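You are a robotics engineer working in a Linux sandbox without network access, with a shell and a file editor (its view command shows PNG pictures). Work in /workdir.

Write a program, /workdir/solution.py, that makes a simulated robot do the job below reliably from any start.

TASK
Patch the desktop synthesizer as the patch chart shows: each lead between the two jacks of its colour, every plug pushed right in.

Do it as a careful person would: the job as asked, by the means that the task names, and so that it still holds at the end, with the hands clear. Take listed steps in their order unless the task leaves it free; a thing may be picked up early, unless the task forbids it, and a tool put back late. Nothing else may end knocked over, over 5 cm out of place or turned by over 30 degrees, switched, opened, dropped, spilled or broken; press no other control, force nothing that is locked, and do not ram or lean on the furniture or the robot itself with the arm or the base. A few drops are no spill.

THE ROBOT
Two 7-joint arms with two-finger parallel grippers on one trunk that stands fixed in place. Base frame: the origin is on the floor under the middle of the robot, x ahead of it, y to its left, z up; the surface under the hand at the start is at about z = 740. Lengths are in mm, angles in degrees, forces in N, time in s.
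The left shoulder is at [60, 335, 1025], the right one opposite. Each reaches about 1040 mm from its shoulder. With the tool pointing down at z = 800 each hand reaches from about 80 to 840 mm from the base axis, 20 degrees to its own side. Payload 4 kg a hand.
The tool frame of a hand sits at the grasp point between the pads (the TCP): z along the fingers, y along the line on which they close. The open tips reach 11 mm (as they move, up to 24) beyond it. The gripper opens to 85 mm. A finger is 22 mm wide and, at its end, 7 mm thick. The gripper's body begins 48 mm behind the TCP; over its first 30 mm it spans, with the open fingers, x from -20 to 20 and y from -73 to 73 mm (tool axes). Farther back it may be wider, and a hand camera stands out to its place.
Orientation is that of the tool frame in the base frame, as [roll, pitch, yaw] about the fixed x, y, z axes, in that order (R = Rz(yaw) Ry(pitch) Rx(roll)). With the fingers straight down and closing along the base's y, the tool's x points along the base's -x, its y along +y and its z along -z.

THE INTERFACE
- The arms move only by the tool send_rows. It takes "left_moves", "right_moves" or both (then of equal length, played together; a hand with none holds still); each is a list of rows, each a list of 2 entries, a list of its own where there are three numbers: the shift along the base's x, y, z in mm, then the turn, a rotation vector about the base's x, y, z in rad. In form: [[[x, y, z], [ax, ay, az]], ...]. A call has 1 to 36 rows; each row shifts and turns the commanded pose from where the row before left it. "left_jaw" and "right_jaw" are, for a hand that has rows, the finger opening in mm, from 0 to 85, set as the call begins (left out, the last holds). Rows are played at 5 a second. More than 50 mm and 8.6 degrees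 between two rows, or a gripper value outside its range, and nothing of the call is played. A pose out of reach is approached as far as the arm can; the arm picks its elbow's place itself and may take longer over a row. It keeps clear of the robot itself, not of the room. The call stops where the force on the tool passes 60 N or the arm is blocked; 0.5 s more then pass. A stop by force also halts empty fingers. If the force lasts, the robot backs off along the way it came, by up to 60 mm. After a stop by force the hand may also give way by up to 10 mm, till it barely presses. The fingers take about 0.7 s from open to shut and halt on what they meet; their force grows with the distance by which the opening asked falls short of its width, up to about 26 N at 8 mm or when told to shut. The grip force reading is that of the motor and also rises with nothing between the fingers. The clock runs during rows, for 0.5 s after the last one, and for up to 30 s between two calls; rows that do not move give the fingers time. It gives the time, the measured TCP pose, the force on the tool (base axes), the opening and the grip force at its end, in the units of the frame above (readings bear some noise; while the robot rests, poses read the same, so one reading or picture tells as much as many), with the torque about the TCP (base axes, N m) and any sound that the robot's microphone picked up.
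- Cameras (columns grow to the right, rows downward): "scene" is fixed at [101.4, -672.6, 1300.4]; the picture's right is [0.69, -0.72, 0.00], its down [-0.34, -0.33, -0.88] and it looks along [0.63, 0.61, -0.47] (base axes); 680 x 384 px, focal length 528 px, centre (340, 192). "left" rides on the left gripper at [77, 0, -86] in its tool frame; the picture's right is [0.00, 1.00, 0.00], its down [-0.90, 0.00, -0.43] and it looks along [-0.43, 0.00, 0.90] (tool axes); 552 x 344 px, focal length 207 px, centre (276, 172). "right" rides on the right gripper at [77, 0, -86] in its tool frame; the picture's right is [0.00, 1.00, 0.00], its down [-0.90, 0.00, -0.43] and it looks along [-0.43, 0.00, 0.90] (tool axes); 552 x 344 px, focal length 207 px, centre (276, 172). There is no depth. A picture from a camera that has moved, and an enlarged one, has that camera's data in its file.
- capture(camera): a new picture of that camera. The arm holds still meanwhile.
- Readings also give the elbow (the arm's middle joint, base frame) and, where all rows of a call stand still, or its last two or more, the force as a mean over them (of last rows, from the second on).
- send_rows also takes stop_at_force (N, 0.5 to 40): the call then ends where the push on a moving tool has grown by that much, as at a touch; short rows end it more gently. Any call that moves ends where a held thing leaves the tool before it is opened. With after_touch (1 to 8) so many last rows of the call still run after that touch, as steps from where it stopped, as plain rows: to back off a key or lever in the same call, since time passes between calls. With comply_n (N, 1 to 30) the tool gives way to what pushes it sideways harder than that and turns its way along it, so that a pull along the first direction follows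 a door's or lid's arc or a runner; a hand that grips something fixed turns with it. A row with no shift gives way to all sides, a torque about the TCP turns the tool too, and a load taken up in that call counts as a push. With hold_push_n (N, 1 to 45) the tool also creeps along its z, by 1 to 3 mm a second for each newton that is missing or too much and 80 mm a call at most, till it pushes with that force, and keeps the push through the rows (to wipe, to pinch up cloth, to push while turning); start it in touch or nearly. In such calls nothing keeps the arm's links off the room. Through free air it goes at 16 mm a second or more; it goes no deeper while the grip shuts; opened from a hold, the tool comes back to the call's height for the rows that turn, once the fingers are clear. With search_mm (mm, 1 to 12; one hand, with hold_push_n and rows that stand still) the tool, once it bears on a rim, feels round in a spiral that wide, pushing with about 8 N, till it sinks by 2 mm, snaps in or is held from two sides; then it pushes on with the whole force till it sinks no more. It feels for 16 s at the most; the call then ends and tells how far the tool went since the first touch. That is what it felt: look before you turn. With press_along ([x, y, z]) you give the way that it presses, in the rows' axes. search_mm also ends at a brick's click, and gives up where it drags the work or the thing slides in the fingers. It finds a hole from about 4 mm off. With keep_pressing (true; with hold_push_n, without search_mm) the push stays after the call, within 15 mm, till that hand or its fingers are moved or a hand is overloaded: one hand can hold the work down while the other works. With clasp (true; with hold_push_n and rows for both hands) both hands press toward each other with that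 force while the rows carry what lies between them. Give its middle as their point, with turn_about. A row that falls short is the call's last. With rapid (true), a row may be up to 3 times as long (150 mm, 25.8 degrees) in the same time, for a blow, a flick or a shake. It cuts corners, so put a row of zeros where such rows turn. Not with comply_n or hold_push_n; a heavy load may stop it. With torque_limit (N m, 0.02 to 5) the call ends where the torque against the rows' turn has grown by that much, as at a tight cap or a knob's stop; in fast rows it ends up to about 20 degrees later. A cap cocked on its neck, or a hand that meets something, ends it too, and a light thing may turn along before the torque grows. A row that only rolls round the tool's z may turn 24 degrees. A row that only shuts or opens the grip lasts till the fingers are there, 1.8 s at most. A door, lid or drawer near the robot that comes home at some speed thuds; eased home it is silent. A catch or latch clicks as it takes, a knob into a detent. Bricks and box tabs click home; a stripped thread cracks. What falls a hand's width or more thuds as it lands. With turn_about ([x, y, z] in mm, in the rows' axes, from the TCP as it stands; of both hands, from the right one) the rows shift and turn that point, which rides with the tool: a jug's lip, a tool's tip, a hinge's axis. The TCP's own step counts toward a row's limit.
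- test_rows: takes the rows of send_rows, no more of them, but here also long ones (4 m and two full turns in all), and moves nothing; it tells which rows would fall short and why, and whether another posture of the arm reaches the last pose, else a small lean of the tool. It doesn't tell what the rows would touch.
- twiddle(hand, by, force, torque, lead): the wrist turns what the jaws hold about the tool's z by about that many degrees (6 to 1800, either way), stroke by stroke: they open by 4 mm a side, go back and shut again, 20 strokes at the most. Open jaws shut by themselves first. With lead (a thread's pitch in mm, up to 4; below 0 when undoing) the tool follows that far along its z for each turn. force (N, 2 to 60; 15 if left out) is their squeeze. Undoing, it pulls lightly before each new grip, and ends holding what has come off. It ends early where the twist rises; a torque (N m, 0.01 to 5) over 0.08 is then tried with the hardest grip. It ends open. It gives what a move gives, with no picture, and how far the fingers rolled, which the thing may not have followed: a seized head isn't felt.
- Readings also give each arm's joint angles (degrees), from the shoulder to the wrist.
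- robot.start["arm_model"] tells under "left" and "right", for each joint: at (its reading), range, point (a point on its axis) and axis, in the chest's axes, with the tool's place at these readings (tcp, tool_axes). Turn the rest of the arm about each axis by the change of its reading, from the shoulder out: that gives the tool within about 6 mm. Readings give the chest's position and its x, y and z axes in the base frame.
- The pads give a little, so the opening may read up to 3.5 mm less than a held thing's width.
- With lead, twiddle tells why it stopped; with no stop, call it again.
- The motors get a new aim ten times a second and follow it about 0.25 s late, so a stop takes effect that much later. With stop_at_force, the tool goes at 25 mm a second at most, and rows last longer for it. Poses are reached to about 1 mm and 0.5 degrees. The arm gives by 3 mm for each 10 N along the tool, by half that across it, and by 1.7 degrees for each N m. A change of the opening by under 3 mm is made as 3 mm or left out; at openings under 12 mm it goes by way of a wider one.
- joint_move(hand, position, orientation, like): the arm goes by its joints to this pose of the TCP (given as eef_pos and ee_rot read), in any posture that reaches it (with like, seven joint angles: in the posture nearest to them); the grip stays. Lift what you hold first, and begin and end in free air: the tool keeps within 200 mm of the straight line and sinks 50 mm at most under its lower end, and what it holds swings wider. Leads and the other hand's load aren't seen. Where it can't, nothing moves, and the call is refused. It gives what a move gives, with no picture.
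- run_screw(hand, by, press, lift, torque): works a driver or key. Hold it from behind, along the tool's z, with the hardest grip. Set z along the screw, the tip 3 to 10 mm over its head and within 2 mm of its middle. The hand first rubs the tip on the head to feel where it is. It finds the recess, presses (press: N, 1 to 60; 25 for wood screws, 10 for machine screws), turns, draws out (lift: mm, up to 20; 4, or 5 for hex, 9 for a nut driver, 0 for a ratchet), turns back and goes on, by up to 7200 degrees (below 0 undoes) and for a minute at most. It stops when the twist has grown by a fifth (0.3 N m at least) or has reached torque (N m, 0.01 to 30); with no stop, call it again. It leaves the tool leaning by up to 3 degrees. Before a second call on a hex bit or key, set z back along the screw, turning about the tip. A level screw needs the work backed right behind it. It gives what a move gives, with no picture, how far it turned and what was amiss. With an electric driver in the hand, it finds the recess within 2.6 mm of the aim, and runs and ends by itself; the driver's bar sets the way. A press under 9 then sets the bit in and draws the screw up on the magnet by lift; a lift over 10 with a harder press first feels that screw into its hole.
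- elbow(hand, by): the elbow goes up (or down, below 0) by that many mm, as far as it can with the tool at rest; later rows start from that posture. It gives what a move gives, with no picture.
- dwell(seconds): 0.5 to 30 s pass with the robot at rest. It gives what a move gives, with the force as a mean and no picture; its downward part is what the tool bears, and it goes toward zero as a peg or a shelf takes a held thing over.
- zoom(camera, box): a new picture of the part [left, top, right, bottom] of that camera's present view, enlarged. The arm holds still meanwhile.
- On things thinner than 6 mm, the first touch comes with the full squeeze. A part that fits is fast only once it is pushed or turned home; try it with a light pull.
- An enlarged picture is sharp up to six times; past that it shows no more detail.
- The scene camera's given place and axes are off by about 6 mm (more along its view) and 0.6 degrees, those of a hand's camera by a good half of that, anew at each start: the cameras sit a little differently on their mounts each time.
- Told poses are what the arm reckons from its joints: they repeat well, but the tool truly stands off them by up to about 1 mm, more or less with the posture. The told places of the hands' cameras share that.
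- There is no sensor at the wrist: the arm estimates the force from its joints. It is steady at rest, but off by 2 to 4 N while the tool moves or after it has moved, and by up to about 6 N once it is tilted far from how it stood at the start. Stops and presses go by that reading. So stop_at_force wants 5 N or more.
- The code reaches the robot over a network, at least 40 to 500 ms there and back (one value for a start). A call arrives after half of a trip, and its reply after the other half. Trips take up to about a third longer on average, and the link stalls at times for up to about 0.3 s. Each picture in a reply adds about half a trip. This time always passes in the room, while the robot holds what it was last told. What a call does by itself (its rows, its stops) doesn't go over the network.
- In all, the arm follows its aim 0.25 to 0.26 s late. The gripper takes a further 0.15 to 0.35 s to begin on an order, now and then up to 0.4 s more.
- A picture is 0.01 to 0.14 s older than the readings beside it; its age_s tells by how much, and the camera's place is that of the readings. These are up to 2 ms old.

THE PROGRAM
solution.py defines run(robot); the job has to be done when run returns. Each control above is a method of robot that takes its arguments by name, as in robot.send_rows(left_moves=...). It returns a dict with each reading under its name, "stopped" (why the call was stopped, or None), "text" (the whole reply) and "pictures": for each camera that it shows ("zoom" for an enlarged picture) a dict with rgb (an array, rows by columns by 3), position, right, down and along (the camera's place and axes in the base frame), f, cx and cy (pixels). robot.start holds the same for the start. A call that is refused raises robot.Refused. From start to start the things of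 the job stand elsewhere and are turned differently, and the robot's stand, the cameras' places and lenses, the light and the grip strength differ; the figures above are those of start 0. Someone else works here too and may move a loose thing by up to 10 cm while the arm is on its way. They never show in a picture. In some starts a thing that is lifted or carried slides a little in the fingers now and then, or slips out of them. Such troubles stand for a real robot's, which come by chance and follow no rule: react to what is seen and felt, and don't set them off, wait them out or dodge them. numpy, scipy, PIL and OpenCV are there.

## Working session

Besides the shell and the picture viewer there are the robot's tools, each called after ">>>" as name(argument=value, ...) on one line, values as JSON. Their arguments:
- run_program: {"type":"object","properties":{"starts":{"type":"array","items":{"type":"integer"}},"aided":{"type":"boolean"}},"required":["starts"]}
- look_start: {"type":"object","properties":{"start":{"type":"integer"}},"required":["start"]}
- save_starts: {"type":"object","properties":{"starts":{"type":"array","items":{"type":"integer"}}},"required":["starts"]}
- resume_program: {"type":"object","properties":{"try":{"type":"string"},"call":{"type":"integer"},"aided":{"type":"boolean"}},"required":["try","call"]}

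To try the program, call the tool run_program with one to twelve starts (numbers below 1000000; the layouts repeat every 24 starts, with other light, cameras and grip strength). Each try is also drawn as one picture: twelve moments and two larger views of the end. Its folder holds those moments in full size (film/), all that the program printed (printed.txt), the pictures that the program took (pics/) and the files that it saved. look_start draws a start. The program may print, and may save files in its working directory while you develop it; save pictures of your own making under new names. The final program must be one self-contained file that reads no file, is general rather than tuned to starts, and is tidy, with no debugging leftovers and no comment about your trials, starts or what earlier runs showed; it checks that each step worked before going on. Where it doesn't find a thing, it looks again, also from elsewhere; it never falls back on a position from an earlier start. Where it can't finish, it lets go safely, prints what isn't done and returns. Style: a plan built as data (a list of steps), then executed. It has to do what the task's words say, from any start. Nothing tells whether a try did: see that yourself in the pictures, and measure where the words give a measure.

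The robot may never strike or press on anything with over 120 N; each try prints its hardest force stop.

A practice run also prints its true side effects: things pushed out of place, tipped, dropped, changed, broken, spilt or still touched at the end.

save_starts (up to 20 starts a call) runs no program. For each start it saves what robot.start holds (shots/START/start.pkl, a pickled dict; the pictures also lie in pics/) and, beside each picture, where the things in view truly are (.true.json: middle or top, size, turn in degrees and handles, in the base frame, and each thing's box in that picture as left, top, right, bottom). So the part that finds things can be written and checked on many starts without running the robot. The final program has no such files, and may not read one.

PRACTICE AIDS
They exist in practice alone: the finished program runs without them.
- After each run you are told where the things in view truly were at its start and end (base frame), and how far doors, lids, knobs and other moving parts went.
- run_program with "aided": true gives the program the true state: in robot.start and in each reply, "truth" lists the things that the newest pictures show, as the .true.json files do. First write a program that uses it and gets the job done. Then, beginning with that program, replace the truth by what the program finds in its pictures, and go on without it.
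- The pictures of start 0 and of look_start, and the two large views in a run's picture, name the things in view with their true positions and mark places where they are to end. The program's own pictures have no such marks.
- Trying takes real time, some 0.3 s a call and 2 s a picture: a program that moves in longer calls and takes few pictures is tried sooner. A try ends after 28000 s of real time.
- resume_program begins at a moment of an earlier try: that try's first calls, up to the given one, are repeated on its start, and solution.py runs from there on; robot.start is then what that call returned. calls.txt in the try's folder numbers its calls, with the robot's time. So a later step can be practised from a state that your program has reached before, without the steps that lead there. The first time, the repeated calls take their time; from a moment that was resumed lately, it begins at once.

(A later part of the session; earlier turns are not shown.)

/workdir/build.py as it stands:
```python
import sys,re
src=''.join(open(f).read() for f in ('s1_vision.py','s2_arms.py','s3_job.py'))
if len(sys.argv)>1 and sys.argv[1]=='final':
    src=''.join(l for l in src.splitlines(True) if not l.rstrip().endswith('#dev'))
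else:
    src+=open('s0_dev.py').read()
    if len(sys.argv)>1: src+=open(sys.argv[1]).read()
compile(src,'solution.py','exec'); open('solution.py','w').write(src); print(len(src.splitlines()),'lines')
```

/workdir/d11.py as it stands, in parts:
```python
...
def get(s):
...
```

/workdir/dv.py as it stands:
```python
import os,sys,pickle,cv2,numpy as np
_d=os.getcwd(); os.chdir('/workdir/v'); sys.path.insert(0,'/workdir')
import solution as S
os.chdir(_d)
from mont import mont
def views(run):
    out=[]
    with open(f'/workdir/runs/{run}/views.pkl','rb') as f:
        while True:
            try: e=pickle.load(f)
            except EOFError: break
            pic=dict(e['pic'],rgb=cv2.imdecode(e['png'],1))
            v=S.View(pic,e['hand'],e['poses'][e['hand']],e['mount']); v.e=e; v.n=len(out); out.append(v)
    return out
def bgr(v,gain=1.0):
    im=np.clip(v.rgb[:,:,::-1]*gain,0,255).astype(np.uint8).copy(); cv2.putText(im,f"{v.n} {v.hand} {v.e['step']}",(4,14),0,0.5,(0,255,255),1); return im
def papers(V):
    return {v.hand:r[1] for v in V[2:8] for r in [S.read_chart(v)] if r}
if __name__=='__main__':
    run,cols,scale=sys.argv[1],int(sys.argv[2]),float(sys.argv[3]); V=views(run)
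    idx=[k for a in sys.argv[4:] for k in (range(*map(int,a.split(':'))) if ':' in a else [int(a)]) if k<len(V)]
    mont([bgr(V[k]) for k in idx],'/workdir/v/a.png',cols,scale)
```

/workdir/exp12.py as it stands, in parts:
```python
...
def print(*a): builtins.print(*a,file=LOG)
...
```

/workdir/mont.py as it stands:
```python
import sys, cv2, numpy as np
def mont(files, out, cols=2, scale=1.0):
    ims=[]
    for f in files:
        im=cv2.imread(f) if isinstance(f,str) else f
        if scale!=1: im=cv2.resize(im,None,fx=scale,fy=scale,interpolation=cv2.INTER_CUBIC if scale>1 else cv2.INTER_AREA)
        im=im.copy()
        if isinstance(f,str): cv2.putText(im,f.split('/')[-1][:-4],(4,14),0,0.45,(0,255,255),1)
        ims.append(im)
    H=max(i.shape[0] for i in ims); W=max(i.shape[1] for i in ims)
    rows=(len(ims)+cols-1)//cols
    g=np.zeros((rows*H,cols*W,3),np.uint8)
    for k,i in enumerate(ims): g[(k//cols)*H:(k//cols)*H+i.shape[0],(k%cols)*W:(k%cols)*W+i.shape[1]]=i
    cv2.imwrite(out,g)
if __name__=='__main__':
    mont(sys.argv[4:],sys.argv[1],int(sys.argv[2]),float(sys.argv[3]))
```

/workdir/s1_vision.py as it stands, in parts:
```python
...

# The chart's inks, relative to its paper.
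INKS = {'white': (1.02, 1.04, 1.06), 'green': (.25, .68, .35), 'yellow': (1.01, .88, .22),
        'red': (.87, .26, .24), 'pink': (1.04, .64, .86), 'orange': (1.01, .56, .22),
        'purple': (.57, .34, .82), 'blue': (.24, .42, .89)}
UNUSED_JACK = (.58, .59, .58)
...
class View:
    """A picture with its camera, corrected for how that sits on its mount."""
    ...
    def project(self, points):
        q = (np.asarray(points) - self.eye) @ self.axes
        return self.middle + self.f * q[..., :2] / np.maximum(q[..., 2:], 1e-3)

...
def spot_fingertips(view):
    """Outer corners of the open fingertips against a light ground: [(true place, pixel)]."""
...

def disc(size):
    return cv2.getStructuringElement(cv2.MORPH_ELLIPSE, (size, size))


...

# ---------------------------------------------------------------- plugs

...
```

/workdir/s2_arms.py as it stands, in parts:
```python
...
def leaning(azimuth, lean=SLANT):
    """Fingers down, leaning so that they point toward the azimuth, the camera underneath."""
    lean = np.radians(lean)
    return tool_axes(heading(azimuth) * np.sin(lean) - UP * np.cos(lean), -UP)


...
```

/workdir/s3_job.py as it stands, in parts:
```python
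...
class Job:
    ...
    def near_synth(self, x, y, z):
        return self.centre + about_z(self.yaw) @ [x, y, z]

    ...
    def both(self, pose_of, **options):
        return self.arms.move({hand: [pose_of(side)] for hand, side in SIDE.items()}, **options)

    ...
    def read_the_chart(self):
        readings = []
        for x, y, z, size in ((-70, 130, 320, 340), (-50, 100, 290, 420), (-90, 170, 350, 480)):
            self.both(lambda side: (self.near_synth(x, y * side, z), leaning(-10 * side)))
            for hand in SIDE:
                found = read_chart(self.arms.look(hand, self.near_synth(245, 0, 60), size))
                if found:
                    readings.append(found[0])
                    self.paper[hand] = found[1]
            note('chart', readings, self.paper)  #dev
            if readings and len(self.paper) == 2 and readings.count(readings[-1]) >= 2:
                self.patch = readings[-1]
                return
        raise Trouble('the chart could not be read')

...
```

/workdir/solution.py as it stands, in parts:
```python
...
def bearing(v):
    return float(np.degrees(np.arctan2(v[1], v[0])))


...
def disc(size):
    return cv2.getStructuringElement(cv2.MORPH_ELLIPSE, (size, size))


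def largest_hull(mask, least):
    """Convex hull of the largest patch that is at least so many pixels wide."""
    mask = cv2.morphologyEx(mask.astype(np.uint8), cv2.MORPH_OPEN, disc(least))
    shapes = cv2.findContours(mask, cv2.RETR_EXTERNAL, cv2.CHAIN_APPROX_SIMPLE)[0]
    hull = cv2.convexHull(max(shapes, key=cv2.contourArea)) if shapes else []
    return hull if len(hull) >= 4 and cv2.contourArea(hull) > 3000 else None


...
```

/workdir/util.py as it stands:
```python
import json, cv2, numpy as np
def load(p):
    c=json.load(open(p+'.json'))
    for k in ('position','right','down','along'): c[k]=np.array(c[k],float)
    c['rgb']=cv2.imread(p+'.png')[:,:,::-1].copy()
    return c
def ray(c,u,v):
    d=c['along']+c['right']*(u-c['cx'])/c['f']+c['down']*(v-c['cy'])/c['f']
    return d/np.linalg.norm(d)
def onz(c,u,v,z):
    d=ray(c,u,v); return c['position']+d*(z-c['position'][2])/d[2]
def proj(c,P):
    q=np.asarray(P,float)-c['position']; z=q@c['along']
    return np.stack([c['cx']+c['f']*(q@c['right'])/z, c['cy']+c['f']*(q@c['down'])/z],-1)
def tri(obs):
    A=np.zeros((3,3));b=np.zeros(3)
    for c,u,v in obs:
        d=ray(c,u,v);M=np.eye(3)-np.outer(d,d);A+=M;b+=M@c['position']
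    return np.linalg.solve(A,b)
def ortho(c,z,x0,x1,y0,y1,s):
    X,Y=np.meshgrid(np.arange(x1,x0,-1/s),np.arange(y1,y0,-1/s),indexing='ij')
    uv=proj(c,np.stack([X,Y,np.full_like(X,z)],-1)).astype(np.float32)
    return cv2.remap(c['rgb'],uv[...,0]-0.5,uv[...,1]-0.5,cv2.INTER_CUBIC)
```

View /workdir/v/a.png

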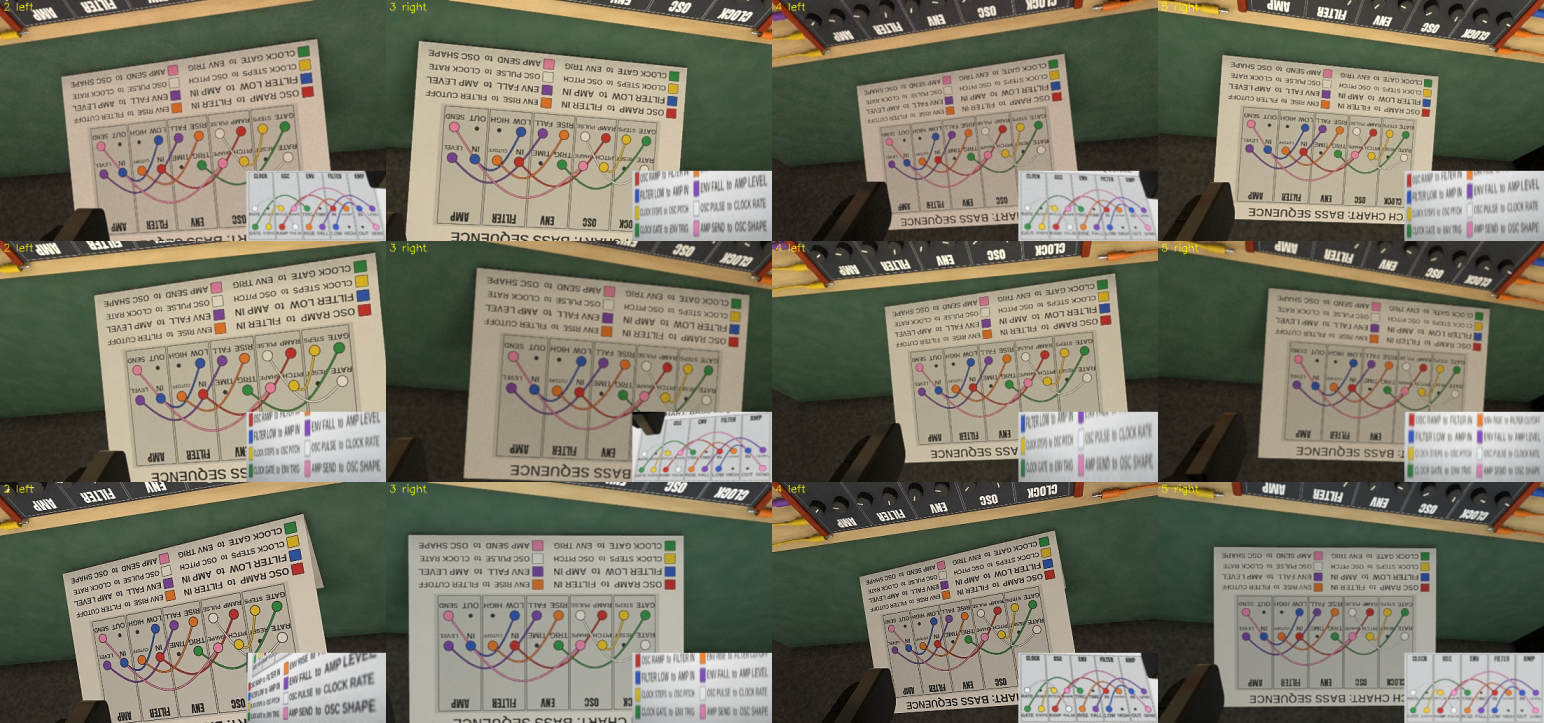

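```bash
cd /workdir && cat d11.py && cat > t8.py <<'EOF'
import dv,cv2,numpy as np
from mont import mont
S=dv.S
from solution import *
def sheet(view):
    rgb = cv2.GaussianBlur(view.rgb, (0, 0), 0.8)
    grey = rgb.min(-1).astype(np.uint8)
    hull = largest_hull(cv2.morphologyEx(cv2.threshold(grey, 0, 1, cv2.THRESH_OTSU)[1],cv2.MORPH_CLOSE,disc(5)), 25)
    corners = cv2.approxPolyN(hull.astype(np.float32), 4).reshape(-1, 2)
    rays = view.rays(corners + 0.5)
    downward = np.argsort(-rays[:, 2] / rays[:, 0])
    order = [k for edge in (downward[:2], downward[2:]) for k in sorted(edge, key=lambda k: -bearing(rays[k]))]
    warp = cv2.getPerspectiveTransform(corners[order], np.float32([[0, 0], [400, 0], [0, 300], [400, 300]]))
    return cv2.warpPerspective(rgb, warp, (400, 300))
ims=[]
for run in ('013_start0','013_start8','013_start10'):
    V=dv.views(run)
    for v in V[4:8]:
        ims.append(np.clip(sheet(v)[:,:,::-1],0,255).astype(np.uint8))
mont(ims,'/workdir/v/a.png',4,0.9)
EOF
python3 t8.py
```

```text
import pickle,sys,cv2,numpy as np
from util import *
from mont import mont
S11=[2,4,6,7,8,9,10,11,13,17,18,20]
def get(s):
    log,(c,u,v),truth=pickle.load(open(f'runs/011_start{s}/log.pkl','rb'))
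    D={}
    for e in log:
        p=e['pic']
        for k in ('position','right','down','along'): p[k]=np.array(p[k],float)
        p['pose']=e['pose']; p['hand']=e['hand']; p['width']=e['width']; D[e['tag'],e['hand']]=p
    return D,c,u,v,truth
```

View /workdir/v/a.png

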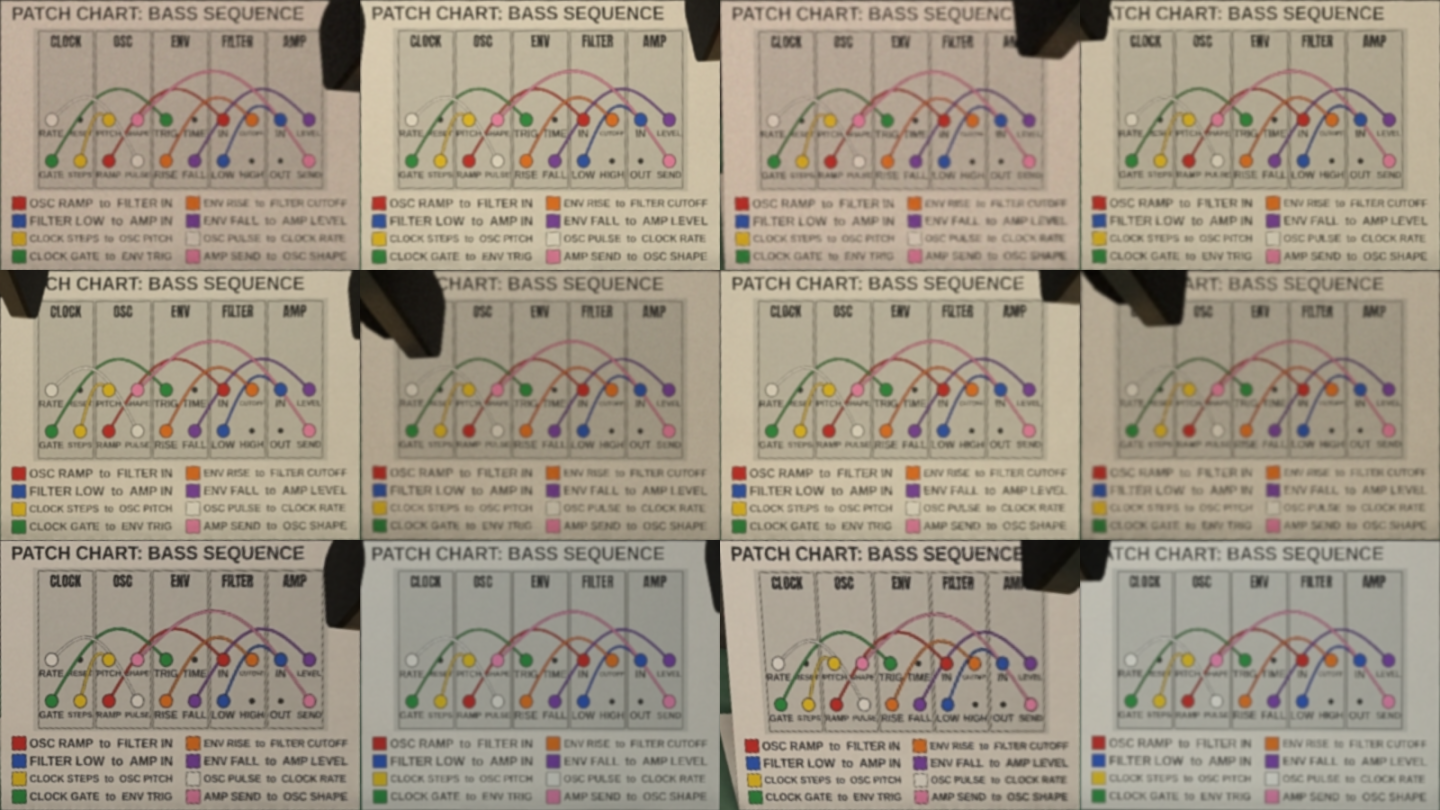

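```bash
cd /workdir && python3 - <<'EOF'
s=open('s1_vision.py').read()
a=s.index('def disc(size):'); b=s.index('# ---------------------------------------------------------------- plugs')
new='''def chart_corners(view):
    """Corners of the largest light sheet in a picture, top left to bottom right, or None."""
    light = cv2.threshold(cv2.GaussianBlur(view.rgb, (0, 0), 0.8).min(-1).astype(np.uint8), 0, 1, cv2.THRESH_OTSU)[1]
    for operation, size in ((cv2.MORPH_CLOSE, 5), (cv2.MORPH_OPEN, 25)):
        light = cv2.morphologyEx(light, operation, cv2.getStructuringElement(cv2.MORPH_ELLIPSE, (size, size)))
    shapes = cv2.findContours(light, cv2.RETR_EXTERNAL, cv2.CHAIN_APPROX_SIMPLE)[0]
    hull = cv2.convexHull(max(shapes, key=cv2.contourArea)) if shapes else []
    if len(hull) < 5 or cv2.contourArea(hull) < 8000:
        return None
    corners = cv2.approxPolyN(hull.astype(np.float32), 4).reshape(-1, 2)
    if len(corners) != 4:
        return None
    rays = view.rays(corners + 0.5)
    downward = np.argsort(-rays[:, 2] / rays[:, 0])
    return corners[[k for edge in (downward[:2], downward[2:]) for k in sorted(edge, key=lambda k: -bearing(rays[k]))]]


def read_chart(view):
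    """({colour: its two jacks}, the paper's colour), or None where the chart isn't clear."""
    corners = chart_corners(view)
    if corners is None:
        return None
    warp = cv2.getPerspectiveTransform(corners, np.float32([[0, 0], [400, 0], [0, 300], [400, 300]]))
    sheet = cv2.warpPerspective(view.rgb, warp, (400, 300))
    v, u = np.mgrid[:300, :400]
    terms = np.stack([np.ones_like(u), u, v, u * u, u * v, v * v], -1).astype(float)
    paper = margin = (abs(u - 200) > 168) | (abs(v - 120) > 94)
    for _ in range(12):
        white = np.maximum(terms @ np.linalg.lstsq(terms[paper], sheet[paper], rcond=None)[0], 1)
        paper = margin & ((sheet / white).mean(-1) > 0.975) & ((sheet / white).min(-1) > 0.9)
    names, inks = [*INKS, None], np.array([*INKS.values(), UNUSED_JACK])
    distance = np.linalg.norm(cv2.blur(sheet / white, (7, 7))[:, :, None] - inks, axis=-1)
    share = np.tile(np.linspace(0, 1, 10), 2)[:, None]
    ends = np.stack(np.meshgrid(*[np.arange(-10, 11, 2)] * 4), -1).reshape(-1, 1, 4)
    u, v = np.rint(CHART_JACKS + ends[..., :2] * (1 - share) + ends[..., 2:] * share).astype(int).transpose(2, 0, 1)
    best = distance.min(-1)[v, u].mean(-1).argmin()
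    patch = {}
    for number, marker in enumerate(distance[v[best], u[best]]):
        if marker.min() > 0.3:
            return None
        patch.setdefault(names[marker.argmin()], []).append(number)
    patch.pop(None, None)
    complete = patch and all(len(pair) == 2 for pair in patch.values())
    return (patch, np.median(white, (0, 1))) if complete else None


'''
s=s[:a]+new+s[b:]
s=s.replace('''# The chart's inks, relative to its paper.
''','''# The chart: where it draws the jacks, on a sheet of 400 by 300, and its inks relative to the paper.
CHART_JACKS = np.array([[57.3 + 31.75 * column, v] for v in (178.5, 133) for column in range(10)])
''')
open('s1_vision.py','w').write(s)
EOF
python3 build.py && cat > t8.py <<'EOF'
import dv,cv2,numpy as np,time,d11
from mont import mont
S=dv.S
ref={'green':[0,14],'yellow':[1,12],'red':[2,16],'white':[3,10],'orange':[4,17],'purple':[5,19],'blue':[6,18],'pink':[9,13]}
for run in ('013_start0','013_start8','013_start10','013_start27','013_start42','013_start61'):
    V=dv.views(run)
    t=time.time();R=[S.read_chart(v) for v in V[2:8]]
    print(run,[None if r is None else r[0]==ref for r in R],time.time()-t)
for s in d11.S11:
    D=d11.get(s)[0]
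    R=[S.read_chart(S.View(p,p['hand'],None,np.zeros(6))) for k,p in D.items() if 'chart' in k[0]]
    print(s,[None if r is None else r[0]==ref for r in R],[r and r[1].round() for r in R])
EOF
python3 t8.py
```

```text
804 lines
013_start0 [True, True, True, True, True, True] 1.3535308837890625
013_start8 [True, True, True, True, True, True] 1.3231897354125977
013_start10 [None, True, True, True, True, True] 1.2539613246917725
013_start27 [True, None, True, None, True, True] 1.3582217693328857
013_start42 [True, None, True, None, True, True] 1.2983925342559814
013_start61 [True, None, None, None, True, True] 1.2939505577087402
2 [True, True] [array([208., 192., 175.]), array([207., 203., 190.])]
4 [True, True] [array([211., 196., 176.]), array([186., 173., 155.])]
6 [True, True] [array([169., 186., 186.]), array([192., 180., 168.])]
7 [True, True] [array([207., 198., 185.]), array([233., 226., 210.])]
8 [True, True] [array([203., 192., 167.]), array([178., 166., 145.])]
9 [True, True] [array([229., 216., 195.]), array([190., 187., 166.])]
10 [True, True] [array([218., 207., 191.]), array([189., 187., 176.])]
11 [True, True] [array([243., 230., 206.]), array([228., 219., 195.])]
13 [True, True] [array([183., 177., 161.]), array([202., 191., 170.])]
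17 [True, True] [array([182., 178., 162.]), array([189., 180., 164.])]
18 [True, True] [array([206., 189., 159.]), array([197., 180., 151.])]
20 [True, True] [array([209., 211., 200.]), array([226., 220., 202.])]
```

```bash
cd /workdir && python3 - <<'EOF'
s=open('s3_job.py').read()
s=s.replace("for x, y, z, size in ((-70, 130, 320, 340), (-50, 100, 290, 420), (-90, 170, 350, 480)):","for x, y, z, size in ((-70, 130, 300, 400), (-50, 100, 280, 480), (-90, 170, 330, 560)):")
s=s.replace("self.both(lambda side: (self.near_synth(x, y * side, z), leaning(-10 * side)))","self.both(lambda side: (self.near_synth(x, y * side, z), leaning(-10 * side, 45)))")
s=s.replace("self.near_synth(245, 0, 60), size)","self.near_synth(265, 0, 80), size)")
open('s3_job.py','w').write(s)
EOF
python3 build.py
```

```text
804 lines
```

>>> run_program(starts=[0,8,10,27], aided=true)

```text
start 0: the program ran to its end; ended at 62 s after 36 calls; force stops 0; side effects: patch yellow a is still touched; picture: runs/014_start0/film.png
truly, at the start (base frame, mm): red synth lead middle [660.0, -328.0, 756.0]; red patch plug middle [640.0, -220.0, 760.0], turned -178.0 degrees; red patch plug middle [678.0, -220.0, 760.0], turned 0.0 degrees; blue synth lead middle [730.0, 365.0, 756.0]; blue patch plug middle [712.0, 256.0, 760.0], turned 178.0 degrees; blue patch plug middle [750.0, 257.0, 760.0], turned 2.0 degrees; yellow synth lead middle [812.0, -327.0, 756.0]; yellow patch plug middle [792.0, -219.0, 760.0], turned -178.0 degrees; yellow patch plug middle [830.0, -219.0, 760.0], turned 0.0 degrees; green synth lead middle [578.0, 363.0, 756.0]; green patch plug middle [560.0, 255.0, 760.0], turned 178.0 degrees; green patch plug middle [598.0, 255.0, 760.0], turned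 3.0 degrees; orange synth lead middle [806.0, 365.0, 756.0]; orange patch plug middle [788.0, 257.0, 760.0], turned 179.0 degrees; orange patch plug middle [826.0, 257.0, 760.0], turned 3.0 degrees; purple synth lead middle [736.0, -328.0, 756.0]
truly, at the end (base frame, mm): red synth lead middle [660.0, -328.0, 756.0]; red patch plug middle [640.0, -220.0, 760.0], turned -178.0 degrees; red patch plug middle [678.0, -220.0, 760.0], turned 0.0 degrees; blue synth lead middle [730.0, 365.0, 756.0]; blue patch plug middle [712.0, 256.0, 760.0], turned 180.0 degrees; blue patch plug middle [750.0, 257.0, 760.0], turned 1.0 degrees; yellow synth lead middle [650.0, -119.0, 906.0]; yellow patch plug middle [615.0, -102.0, 975.0], turned -5.0 degrees; yellow patch plug middle [572.0, -72.0, 770.0], turned -116.0 degrees; green synth lead middle [578.0, 363.0, 756.0]; green patch plug middle [560.0, 255.0, 760.0], turned 180.0 degrees; green patch plug middle [598.0, 255.0, 760.0], turned 1.0 degrees; orange synth lead middle [806.0, 365.0, 756.0]; orange patch plug middle [788.0, 257.0, 760.0], turned 180.0 degrees; orange patch plug middle [826.0, 257.0, 760.0], turned 1.0 degrees; purple synth lead middle [736.0, -328.0, 756.0]
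Not done: the hanging yellow plug was not caught
 real 115

start 8: the program ran to its end; ended at 71 s after 35 calls; force stops 0; side effects: patch orange a is still touched; picture: runs/014_start8/film.png
truly, at the start (base frame, mm): red synth lead middle [648.0, -126.0, 756.0]; red patch plug middle [634.0, -17.0, 760.0], turned 179.0 degrees; red patch plug middle [672.0, -18.0, 760.0], turned -3.0 degrees; blue synth lead middle [755.0, 563.0, 756.0]; blue patch plug middle [731.0, 455.0, 760.0], turned 175.0 degrees; blue patch plug middle [769.0, 454.0, 760.0], turned -1.0 degrees; yellow synth lead middle [800.0, -132.0, 756.0]; yellow patch plug middle [786.0, -24.0, 760.0], turned 179.0 degrees; yellow patch plug middle [824.0, -25.0, 760.0], turned -3.0 degrees; green synth lead middle [603.0, 569.0, 756.0]; green patch plug middle [579.0, 462.0, 760.0], turned 175.0 degrees; green patch plug middle [617.0, 460.0, 760.0], turned 0.0 degrees; orange synth lead middle [831.0, 559.0, 756.0]; orange patch plug middle [807.0, 452.0, 760.0], turned 176.0 degrees; orange patch plug middle [845.0, 450.0, 760.0], turned -1.0 degrees; purple synth lead middle [724.0, -129.0, 756.0]
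truly, at the end (base frame, mm): red synth lead middle [648.0, -126.0, 756.0]; red patch plug middle [634.0, -17.0, 760.0], turned 179.0 degrees; red patch plug middle [672.0, -18.0, 760.0], turned -4.0 degrees; blue synth lead middle [765.0, 571.0, 756.0]; blue patch plug middle [706.0, 460.0, 761.0], turned -24.0 degrees; blue patch plug middle [868.0, 485.0, 760.0], turned 33.0 degrees; yellow synth lead middle [800.0, -132.0, 756.0]; yellow patch plug middle [786.0, -24.0, 760.0], turned 179.0 degrees; yellow patch plug middle [824.0, -25.0, 760.0], turned -4.0 degrees; green synth lead middle [604.0, 571.0, 758.0]; green patch plug middle [551.0, 466.0, 766.0], turned -99.0 degrees; green patch plug middle [646.0, 464.0, 761.0], turned 84.0 degrees; orange synth lead middle [685.0, 390.0, 906.0]; orange patch plug middle [627.0, 342.0, 973.0], turned -19.0 degrees; orange patch plug middle [720.0, 499.0, 768.0], turned -27.0 degrees; purple synth lead middle [724.0, -129.0, 756.0]
Not done: the hanging orange plug was not seen
 real 129

start 10: the program ran to its end; ended at 119 s after 61 calls; force stops 0; side effects: none; picture: runs/014_start10/film.png
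truly, at the start (base frame, mm): red synth lead middle [658.0, -226.0, 756.0]; red patch plug middle [638.0, -118.0, 760.0], turned -178.0 degrees; red patch plug middle [676.0, -118.0, 760.0], turned 0.0 degrees; blue synth lead middle [726.0, 467.0, 756.0]; blue patch plug middle [709.0, 359.0, 760.0], turned 178.0 degrees; blue patch plug middle [747.0, 359.0, 760.0], turned 2.0 degrees; yellow synth lead middle [810.0, -224.0, 756.0]; yellow patch plug middle [790.0, -116.0, 760.0], turned -178.0 degrees; yellow patch plug middle [828.0, -116.0, 760.0], turned 0.0 degrees; green synth lead middle [574.0, 465.0, 756.0]; green patch plug middle [557.0, 357.0, 760.0], turned 178.0 degrees; green patch plug middle [595.0, 357.0, 760.0], turned 3.0 degrees; orange synth lead middle [802.0, 468.0, 756.0]; orange patch plug middle [785.0, 360.0, 760.0], turned 179.0 degrees; orange patch plug middle [823.0, 360.0, 760.0], turned 3.0 degrees; purple synth lead middle [734.0, -225.0, 756.0]
truly, at the end (base frame, mm): red synth lead middle [658.0, -226.0, 756.0]; red patch plug middle [638.0, -118.0, 760.0], turned -177.0 degrees; red patch plug middle [676.0, -118.0, 760.0], turned -1.0 degrees; blue synth lead middle [726.0, 467.0, 756.0]; blue patch plug middle [709.0, 359.0, 760.0], turned 179.0 degrees; blue patch plug middle [747.0, 359.0, 760.0], turned 1.0 degrees; yellow synth lead middle [704.0, 218.0, 837.0]; yellow patch plug middle [679.0, 208.0, 814.0], turned 20.0 degrees; yellow patch plug middle [631.0, 242.0, 809.0], turned -145.0 degrees; green synth lead middle [574.0, 465.0, 756.0]; green patch plug middle [557.0, 357.0, 760.0], turned 180.0 degrees; green patch plug middle [595.0, 357.0, 760.0], turned 2.0 degrees; orange synth lead middle [802.0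, 468.0, 756.0]; orange patch plug middle [785.0, 360.0, 760.0], turned -180.0 degrees; orange patch plug middle [823.0, 360.0, 760.0], turned 1.0 degrees; purple synth lead middle [734.0, -225.0, 756.0]
Not done: the orange plug was not gripped
yel l 8.7 13.4 1 | yel r 11.5 11.8 0 real 260

start 27: the program ran to its end; ended at 372 s after 164 calls; force stops 0; side effects: patch pink a is still touched; picture: runs/014_start27/film.png
truly, at the start (base frame, mm): red synth lead middle [644.0, -259.0, 756.0]; red patch plug middle [626.0, -150.0, 760.0], turned -179.0 degrees; red patch plug middle [664.0, -150.0, 760.0], turned -1.0 degrees; blue synth lead middle [724.0, 434.0, 756.0]; blue patch plug middle [705.0, 325.0, 760.0], turned 177.0 degrees; blue patch plug middle [742.0, 325.0, 760.0], turned 1.0 degrees; yellow synth lead middle [796.0, -259.0, 756.0]; yellow patch plug middle [778.0, -151.0, 760.0], turned -179.0 degrees; yellow patch plug middle [816.0, -151.0, 760.0], turned -1.0 degrees; green synth lead middle [572.0, 434.0, 756.0]; green patch plug middle [553.0, 326.0, 760.0], turned 177.0 degrees; green patch plug middle [590.0, 326.0, 760.0], turned 2.0 degrees; orange synth lead middle [800.0, 433.0, 756.0]; orange patch plug middle [781.0, 325.0, 760.0], turned 178.0 degrees; orange patch plug middle [818.0, 325.0, 760.0], turned 2.0 degrees; purple synth lead middle [720.0, -259.0, 756.0]
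truly, at the end (base frame, mm): red synth lead middle [644.0, -258.0, 756.0]; red patch plug middle [626.0, -150.0, 760.0], turned 180.0 degrees; red patch plug middle [664.0, -150.0, 760.0], turned -1.0 degrees; blue synth lead middle [690.0, 32.0, 844.0]; blue patch plug middle [624.0, 35.0, 809.0], turned -13.0 degrees; blue patch plug middle [672.0, -35.0, 815.0], turned 150.0 degrees; yellow synth lead middle [698.0, 186.0, 842.0]; yellow patch plug middle [673.0, 175.0, 814.0], turned 16.0 degrees; yellow patch plug middle [625.0, 210.0, 815.0], turned -129.0 degrees; green synth lead middle [572.0, 434.0, 756.0]; green patch plug middle [553.0, 326.0, 760.0], turned 179.0 degrees; green patch plug middle [590.0, 326.0, 760.0], turned 0.0 degrees; orange synth lead middle [688.0, 80.0, 837.0]; orange patch plug middle [624.0, 105.0, 809.0], turned 3.0 degrees; orange patch plug middle [672.0, 0.0, 809.0], turned 164.0 degrees; purple synth lead middle [694.0, 3.0, 851.0]
Not done: the hanging pink plug was not caught
ora l 9.9 14.6 1 | ora r 11.1 11.8 0 | yel l 10.1 10.6 0 | yel r 10.9 11.2 0 | blu l 9.8 14.9 1 | blu r 9.5 9.5 0 | pur l 9.7 14.5 1 | pur r 11.1 11.8 0 real 897
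```

```bash
cd /workdir && cut -c1-230 runs/014_start0/log.txt | tail -32; python3 dv.py 014_start0 3 0.9 14:20
```

```text
  pic 8 left real 26
  pic 9 right real 27
   t 20.1 l [674.3, 364.0, 929.2] [179.9, -35.0, -71.9] F [1.2, -0.3, 0.6] w 85.3 q [-30, 49, -22, 66, -20, 66, 96]
   t 20.1 r [674.0, -326.4, 930.7] [-180.0, -34.7, 71.9] F [-0.5, 0.2, -0.8] w 85.3 q [-36, 52, -41, 69, -4, 61, 82]
  pic 10 left real 30
  pic 11 right real 31
adjust [13, 13, 14, 14, 11, 11] 4 [ 7.34 -0.38 -6.15  1.36  7.37 -1.19 -7.34 -0.45] [694.28  17.95 801.48   0.33   1.68   0.48  -0.4    0.22  -0.32   0.14  -1.83  -3.14  -3.12  -0.32  -0.02   0.11] 1.1054032116382424
   t 22.1 l [672.4, 362.4, 932.3] [180.0, -34.9, -71.9] F [2.4, 1.7, 0.0] w 85.3 q [-30, 49, -22, 67, -20, 66, 96]
   t 22.1 r [676.0, -326.9, 930.6] [179.7, -35.0, 72.1] F [0.4, 0.1, -0.3] w 85.3 q [-36, 52, -41, 69, -4, 61, 83]
  pic 12 left real 34
  pic 13 right real 39
lying {'green': [(array([560., 258., 761.]), 0.77), (array([598., 258., 761.]), 0.76)], 'yellow': [(array([ 791., -222.,  761.]), 0.74), (array([ 829., -221.,  761.]), 0.74)], 'red': [(array([ 677., -223.,  761.]), 0.8), (array([ 
   t 31.2 l [539.7, 281.4, 1020.4] [179.8, 24.9, 179.9] F [-0.6, 0.8, -0.5] w 85.3 q [-22, 13, -37, 106, 19, 41, 156]
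   t 31.2 r [539.4, -259.9, 1022.4] [180.0, 24.7, 179.7] F [-1.0, -0.2, 1.0] w 85.3 q [-34, 19, -59, 104, 35, 47, 140]
===== pick yellow
   t 37.9 r [781.3, -283.4, 824.0] [179.6, -54.9, 81.7] F [0.6, 1.7, -0.2] w 30.4 q [-25, 84, -45, 28, -10, 79, 99]
  pic 14 right real 55
pick yellow Plug(centre=array([ 791.21, -221.72,  761.48]), axis=array([0., 1., 0.]), score=0.7430104712645212) [Plug(centre=array([ 791.55, -222.02,  761.48]), axis=array([-0.01,  1.  ,  0.  ]), score=0.7438671181599299)]
   t 40.9 r [789.0, -239.3, 777.8] [179.7, -54.9, 81.6] F [0.6, 0.8, 0.5] w 30.4 q [-21, 88, -45, 28, -10, 74, 100]
   t 42.4 r [789.1, -239.9, 778.0] [-179.9, -55.1, 81.3] F [-0.9, 0.6, 0.3] w 11.6 q [-21, 88, -45, 28, -10, 74, 100]
   t 49.0 r [512.3, -121.5, 1217.0] [180.0, 35.2, -141.9] F [-0.4, -0.6, 1.1] w 11.6 q [-44, 30, -103, 82, 39, 69, 164]
===== catch yellow
   t 51.8 l [514.2, 11.9, 1050.2] [180.0, 34.8, 117.6] F [0.9, 1.5, -1.1] w 46.4 q [-24, 44, -88, 96, 49, 50, 173]
  pic 15 right real 89
  pic 16 left real 91
hanging yellow Plug(centre=array([600.71, -81.07, 910.04]), axis=array([-0.08,  0.01, -1.  ]), score=0.40236693795189493) off [ 36.42   0.98 -21.44]
   t 57.5 l [595.5, -71.0, 928.1] [179.9, 35.0, 118.1] F [-0.1, 0.3, 0.1] w 46.4 q [-6, 59, -72, 86, 64, 42, 167]
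   t 58.9 l [595.4, -71.0, 927.8] [179.9, 35.1, 118.1] F [-0.1, 0.5, 0.3] w 0.0 q [-6, 59, -72, 86, 64, 42, 167]
   t 61.8 l [603.2, 137.0, 1002.0] [-179.9, 15.1, -179.8] F [1.3, 0.4, 1.2] w 0.0 q [-8, 41, -59, 78, 47, 71, 127]
   t 61.8 r [605.0, -101.9, 1000.9] [-180.0, 14.8, -179.9] F [-0.9, 0.1, 0.1] w 11.6 q [-3, 43, -59, 74, 48, 74, 125]
  pic 17 left real 114
  pic 18 right real 115
```

View /workdir/v/a.png

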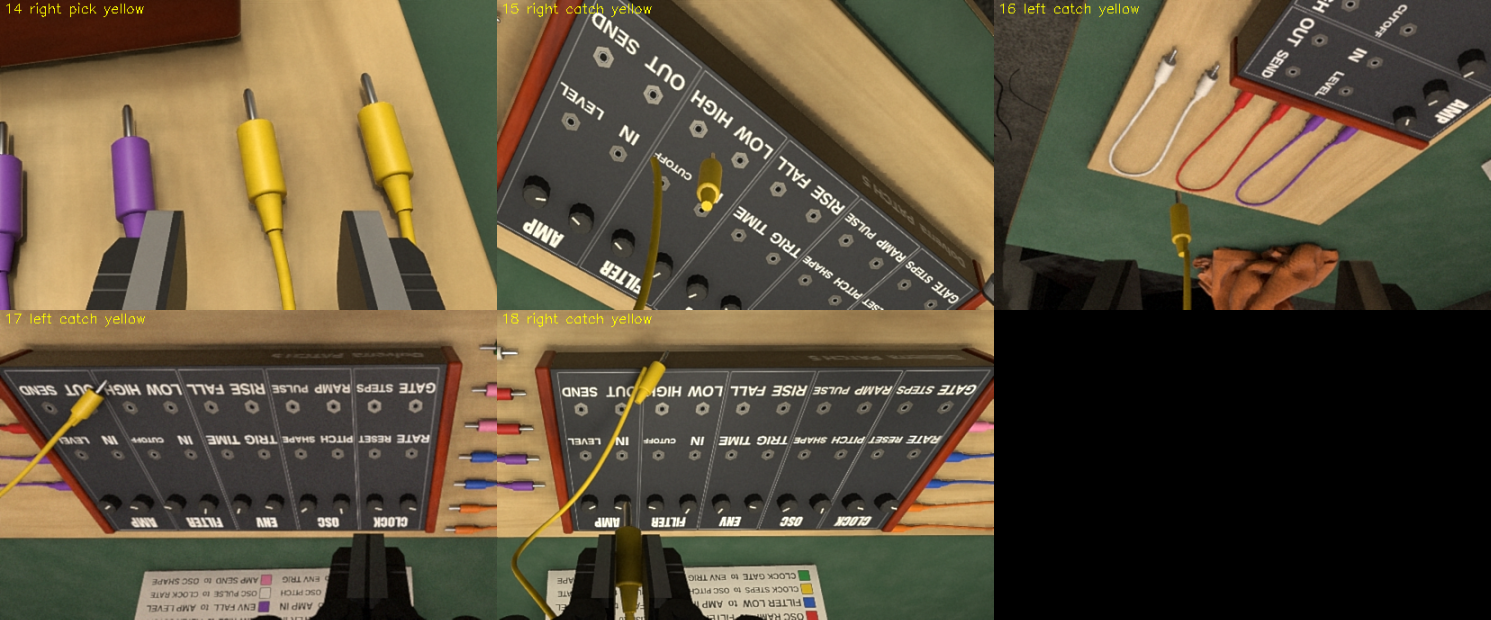

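```bash
cd /workdir && cat > t9.py <<'EOF'
import dv,cv2,numpy as np,sys
from mont import mont
S=dv.S
np.set_printoptions(precision=1,suppress=True,linewidth=200)
ims=[]
for run in ('014_start0','014_start8','014_start10','014_start27'):
    V=dv.views(run)
    import subprocess; print(subprocess.run(f'grep -h "^adjust\|^hanging" runs/{run}/log.txt',shell=True,capture_output=True,text=True).stdout)
    for v in V:
        if v.e['step'].startswith('catch'):
            c=v.e['step'].split()[1]
            print(v.n,v.hand,v.e['time'],v.e['pic'].get('age_s'),[(t.get('name'),t.get('middle')) for t in v.e['truth'] or [] if c in t['name'] and 'plug' in t['name']])
    if run in ('014_start0','014_start8'):
      for v in V[10:12]:
        a=dv.bgr(v)
        for p,px in S.spot_fingertips(v):
            cv2.circle(a,tuple(int(x) for x in px),4,(0,0,255),1); cv2.circle(a,tuple(int(x) for x in v.project(p)),4,(0,255,0),1)
        ims.append(a)
mont(ims,'/workdir/v/a.png',2,1)
EOF
python3 t9.py
```

```text
adjust [13, 13, 14, 14, 11, 11] 4 [ 7.34 -0.38 -6.15  1.36  7.37 -1.19 -7.34 -0.45] [694.28  17.95 801.48   0.33   1.68   0.48  -0.4    0.22  -0.32   0.14  -1.83  -3.14  -3.12  -0.32  -0.02   0.11] 1.1054032116382424
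hanging yellow Plug(centre=array([600.71, -81.07, 910.04]), axis=array([-0.08,  0.01, -1.  ]), score=0.40236693795189493) off [ 36.42   0.98 -21.44]

15 right None 0.107 [('yellow patch plug', None), ('yellow patch plug', None)]
16 left None 0.104 [('yellow patch plug', None), ('yellow patch plug', None)]
17 left None 0.09 [('yellow patch plug', None), ('yellow patch plug', None)]
18 right None 0.092 [('yellow patch plug', None), ('yellow patch plug', None)]
adjust [13, 13, 13, 14, 11, 12] 4 [ 8.07  0.08 -6.17  1.78  7.09 -2.2  -7.03 -0.8 ] [701.05 217.65 801.87  -2.81   2.07  -1.25  -3.13  -0.1   -0.08  -0.12   0.02   1.04  -9.02  -0.26  -0.47   0.54] 1.1588880388019085
hanging orange Plug(centre=array([566.81, 283.62, 886.36]), axis=array([-0.06, -0.06, -1.  ]), score=0.07066224830139899) off [ -4.24  33.62 -45.51]

15 left None 0.034 [('orange patch plug', None), ('orange patch plug', None)]
16 right None 0.045 [('orange patch plug', None), ('orange patch plug', None)]
17 left None 0.031 [('orange patch plug', None), ('orange patch plug', None)]
18 right None 0.043 [('orange patch plug', None), ('orange patch plug', None)]
adjust [13, 13, 14, 14, 12, 11] 4 [-1.43 -0.44 -0.98  0.04  5.44  1.38  7.16 -8.23] [692.12 121.42 800.22   0.83  -1.97  -2.35   4.61   0.13   0.25   0.23   0.27  -0.44   8.46  -0.04   0.13   0.55] 1.007657018853208
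hanging yellow Plug(centre=array([567.1 ,   7.44, 928.5 ]), axis=array([-0.05,  0.07, -1.  ]), score=0.8058302710453669) off [  4.98 -13.98  -1.72]

15 right None 0.034 [('yellow patch plug', None), ('yellow patch plug', None)]
16 left None 0.041 [('yellow patch plug', None), ('yellow patch plug', None)]
adjust [13, 13, 13, 14, 11, 11] 4 [ 8.74  0.17 -6.33  0.54  5.89 -0.77 -8.55 -0.86] [684.44  87.84 800.39  -0.47   0.77   2.5    4.39   0.03  -0.04   0.15  -0.18  -0.98  -7.81   0.12   0.01   0.04] 1.1808619584013413
hanging orange Plug(centre=array([563.96, 215.69, 923.62]), axis=array([-0.04, -0.01, -1.  ]), score=0.8482848083972931) off [ 9.51 27.85 -6.77]
hanging yellow Plug(centre=array([555.29, -22.38, 924.89]), axis=array([-0.05,  0.01, -1.  ]), score=0.8299399419625599) off [  0.85 -10.22  -5.5 ]
hanging blue Plug(centre=array([568.19, 207.09, 924.66]), axis=array([-0.04, -0.05, -1.  ]), score=0.8124303177992502) off [13.75 19.25 -5.73]
hanging purple Plug(centre=array([568.84, -27.15, 927.9 ]), axis=array([-0.03,  0.06, -1.  ]), score=0.7134985285997391) off [ 14.39 -14.99  -2.49]
hanging pink Plug(centre=array([589.5 , 191.1 , 930.33]), axis=array([ 0.14,  0.03, -0.99]), score=0.40461587886694794) off [35.05  3.26 -0.06]

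15 left None 0.102 [('orange patch plug', None), ('orange patch plug', None)]
16 right None 0.085 [('orange patch plug', None), ('orange patch plug', None)]
26 right None 0.104 [('yellow patch plug', None), ('yellow patch plug', None)]
27 left None 0.084 [('yellow patch plug', None), ('yellow patch plug', None)]
37 left None 0.085 [('blue patch plug', None), ('blue patch plug', None)]
38 right None 0.091 [('blue patch plug', None), ('blue patch plug', None)]
48 right None 0.111 []
49 left None 0.091 []
59 left None 0.11 []
60 right None 0.092 []
61 left None 0.098 []
62 right None 0.094 []/workdir/t9.py:8: SyntaxWarning: invalid escape sequence '\|'
  import subprocess; print(subprocess.run(f'grep -h "^adjust\|^hanging" runs/{run}/log.txt',shell=True,capture_output=True,text=True).stdout)
```

View /workdir/v/a.png

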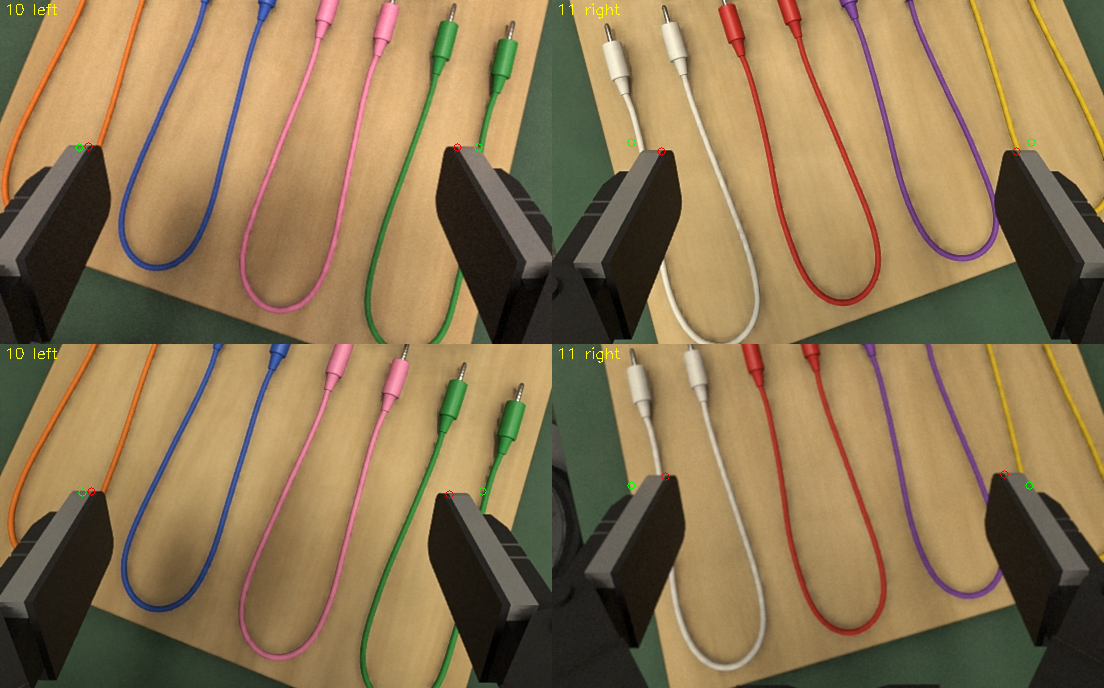

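```bash
cd /workdir && cat > t9.py <<'EOF'
import dv,cv2,numpy as np,sys
S=dv.S
np.set_printoptions(precision=1,suppress=True,linewidth=200)
for run in ('014_start0','014_start8','014_start10','014_start27'):
    V=dv.views(run)
    if run=='014_start0': print(V[15].e['truth'][1])
    print(run,[ (t['name'],t.get('centre') or t.get('top')) for t in V[0].e['truth'] if 'plug' not in t['name'] and 'lead' not in t['name']])
    for v in V:
        if v.e['step'].startswith('catch'):
            c=v.e['step'].split()[1]
            print(v.n,v.hand,[[x for k,x in t.items() if k not in('name','box','size')][:1] for t in v.e['truth'] or [] if c in t['name'] and 'plug' in t['name']])
EOF
python3 t9.py; cat t5.py | head -40; python3 dv.py 014_start8 3 0.9 14:19
```

```text
{'name': 'red patch plug', 'centre': [640.0, -220.0, 760.0], 'size': [12.0, 12.0, 48.0], 'yaw': -178.0, 'tilt': 90, 'foot_top_z': [754.0, 766.0]}
014_start0 []
15 right [[[527.0, -111.0, 1196.0]], [[589.0, -122.0, 925.0]]]
16 left [[[527.0, -111.0, 1196.0]], [[567.0, -163.0, 927.0]]]
17 left [[[615.0, -102.0, 975.0]], [[620.0, -86.0, 810.0]]]
18 right [[[615.0, -102.0, 975.0]], [[583.0, -79.0, 788.0]]]
014_start8 []
15 left [[[808.0, 467.0, 876.0]], [[887.0, 752.0, 747.0]]]
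16 right [[[808.0, 467.0, 876.0]], [[874.0, 758.0, 746.0]]]
17 left [[[627.0, 342.0, 973.0]], [[708.0, 498.0, 773.0]]]
18 right [[[627.0, 342.0, 973.0]], [[700.0, 515.0, 770.0]]]
014_start10 []
15 right [[[524.0, -8.0, 1196.0]], [[569.0, 7.0, 924.0]]]
16 left [[[524.0, -8.0, 1196.0]], [[569.0, 6.0, 924.0]]]
014_start27 []
15 left [[[516.0, 218.0, 1194.0]], [[563.0, 215.0, 922.0]]]
16 right [[[516.0, 218.0, 1194.0]], [[563.0, 215.0, 922.0]]]
26 right [[[516.0, -42.0, 1194.0]], [[555.0, -23.0, 922.0]]]
27 left [[[516.0, -42.0, 1194.0]], [[555.0, -23.0, 922.0]]]
37 left [[[515.0, 218.0, 1194.0]], [[567.0, 206.0, 922.0]]]
38 right [[[515.0, 218.0, 1194.0]], [[567.0, 206.0, 922.0]]]
48 right []
49 left []
59 left []
60 right []
61 left []
62 right []
import os; os.chdir('/workdir/v'); import sys; sys.path.insert(0,'/workdir')
import solution as S
os.chdir('/workdir')
from d11 import get,S11
import numpy as np
for s in S11:
    D,c,u,v,_=get(s); V={k:S.View(p,k[1],np.zeros(6)) for k,p in D.items()}; H=('left','right')
    p=S.find_panel([V['over',h] for h in H]); p=S.find_jack_rows([V['p1',h] for h in H],*p)
    f=S.adjust([V[t,h] for t in ('p1','p2','p3') for h in H],*p); print(s,f[0]-c,[S.read_chart(V['chart',h]) is not None for h in H],[S.chart_diagram(V['chart',h]) is not None for h in H])
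print(open('v/log.txt').read())
```

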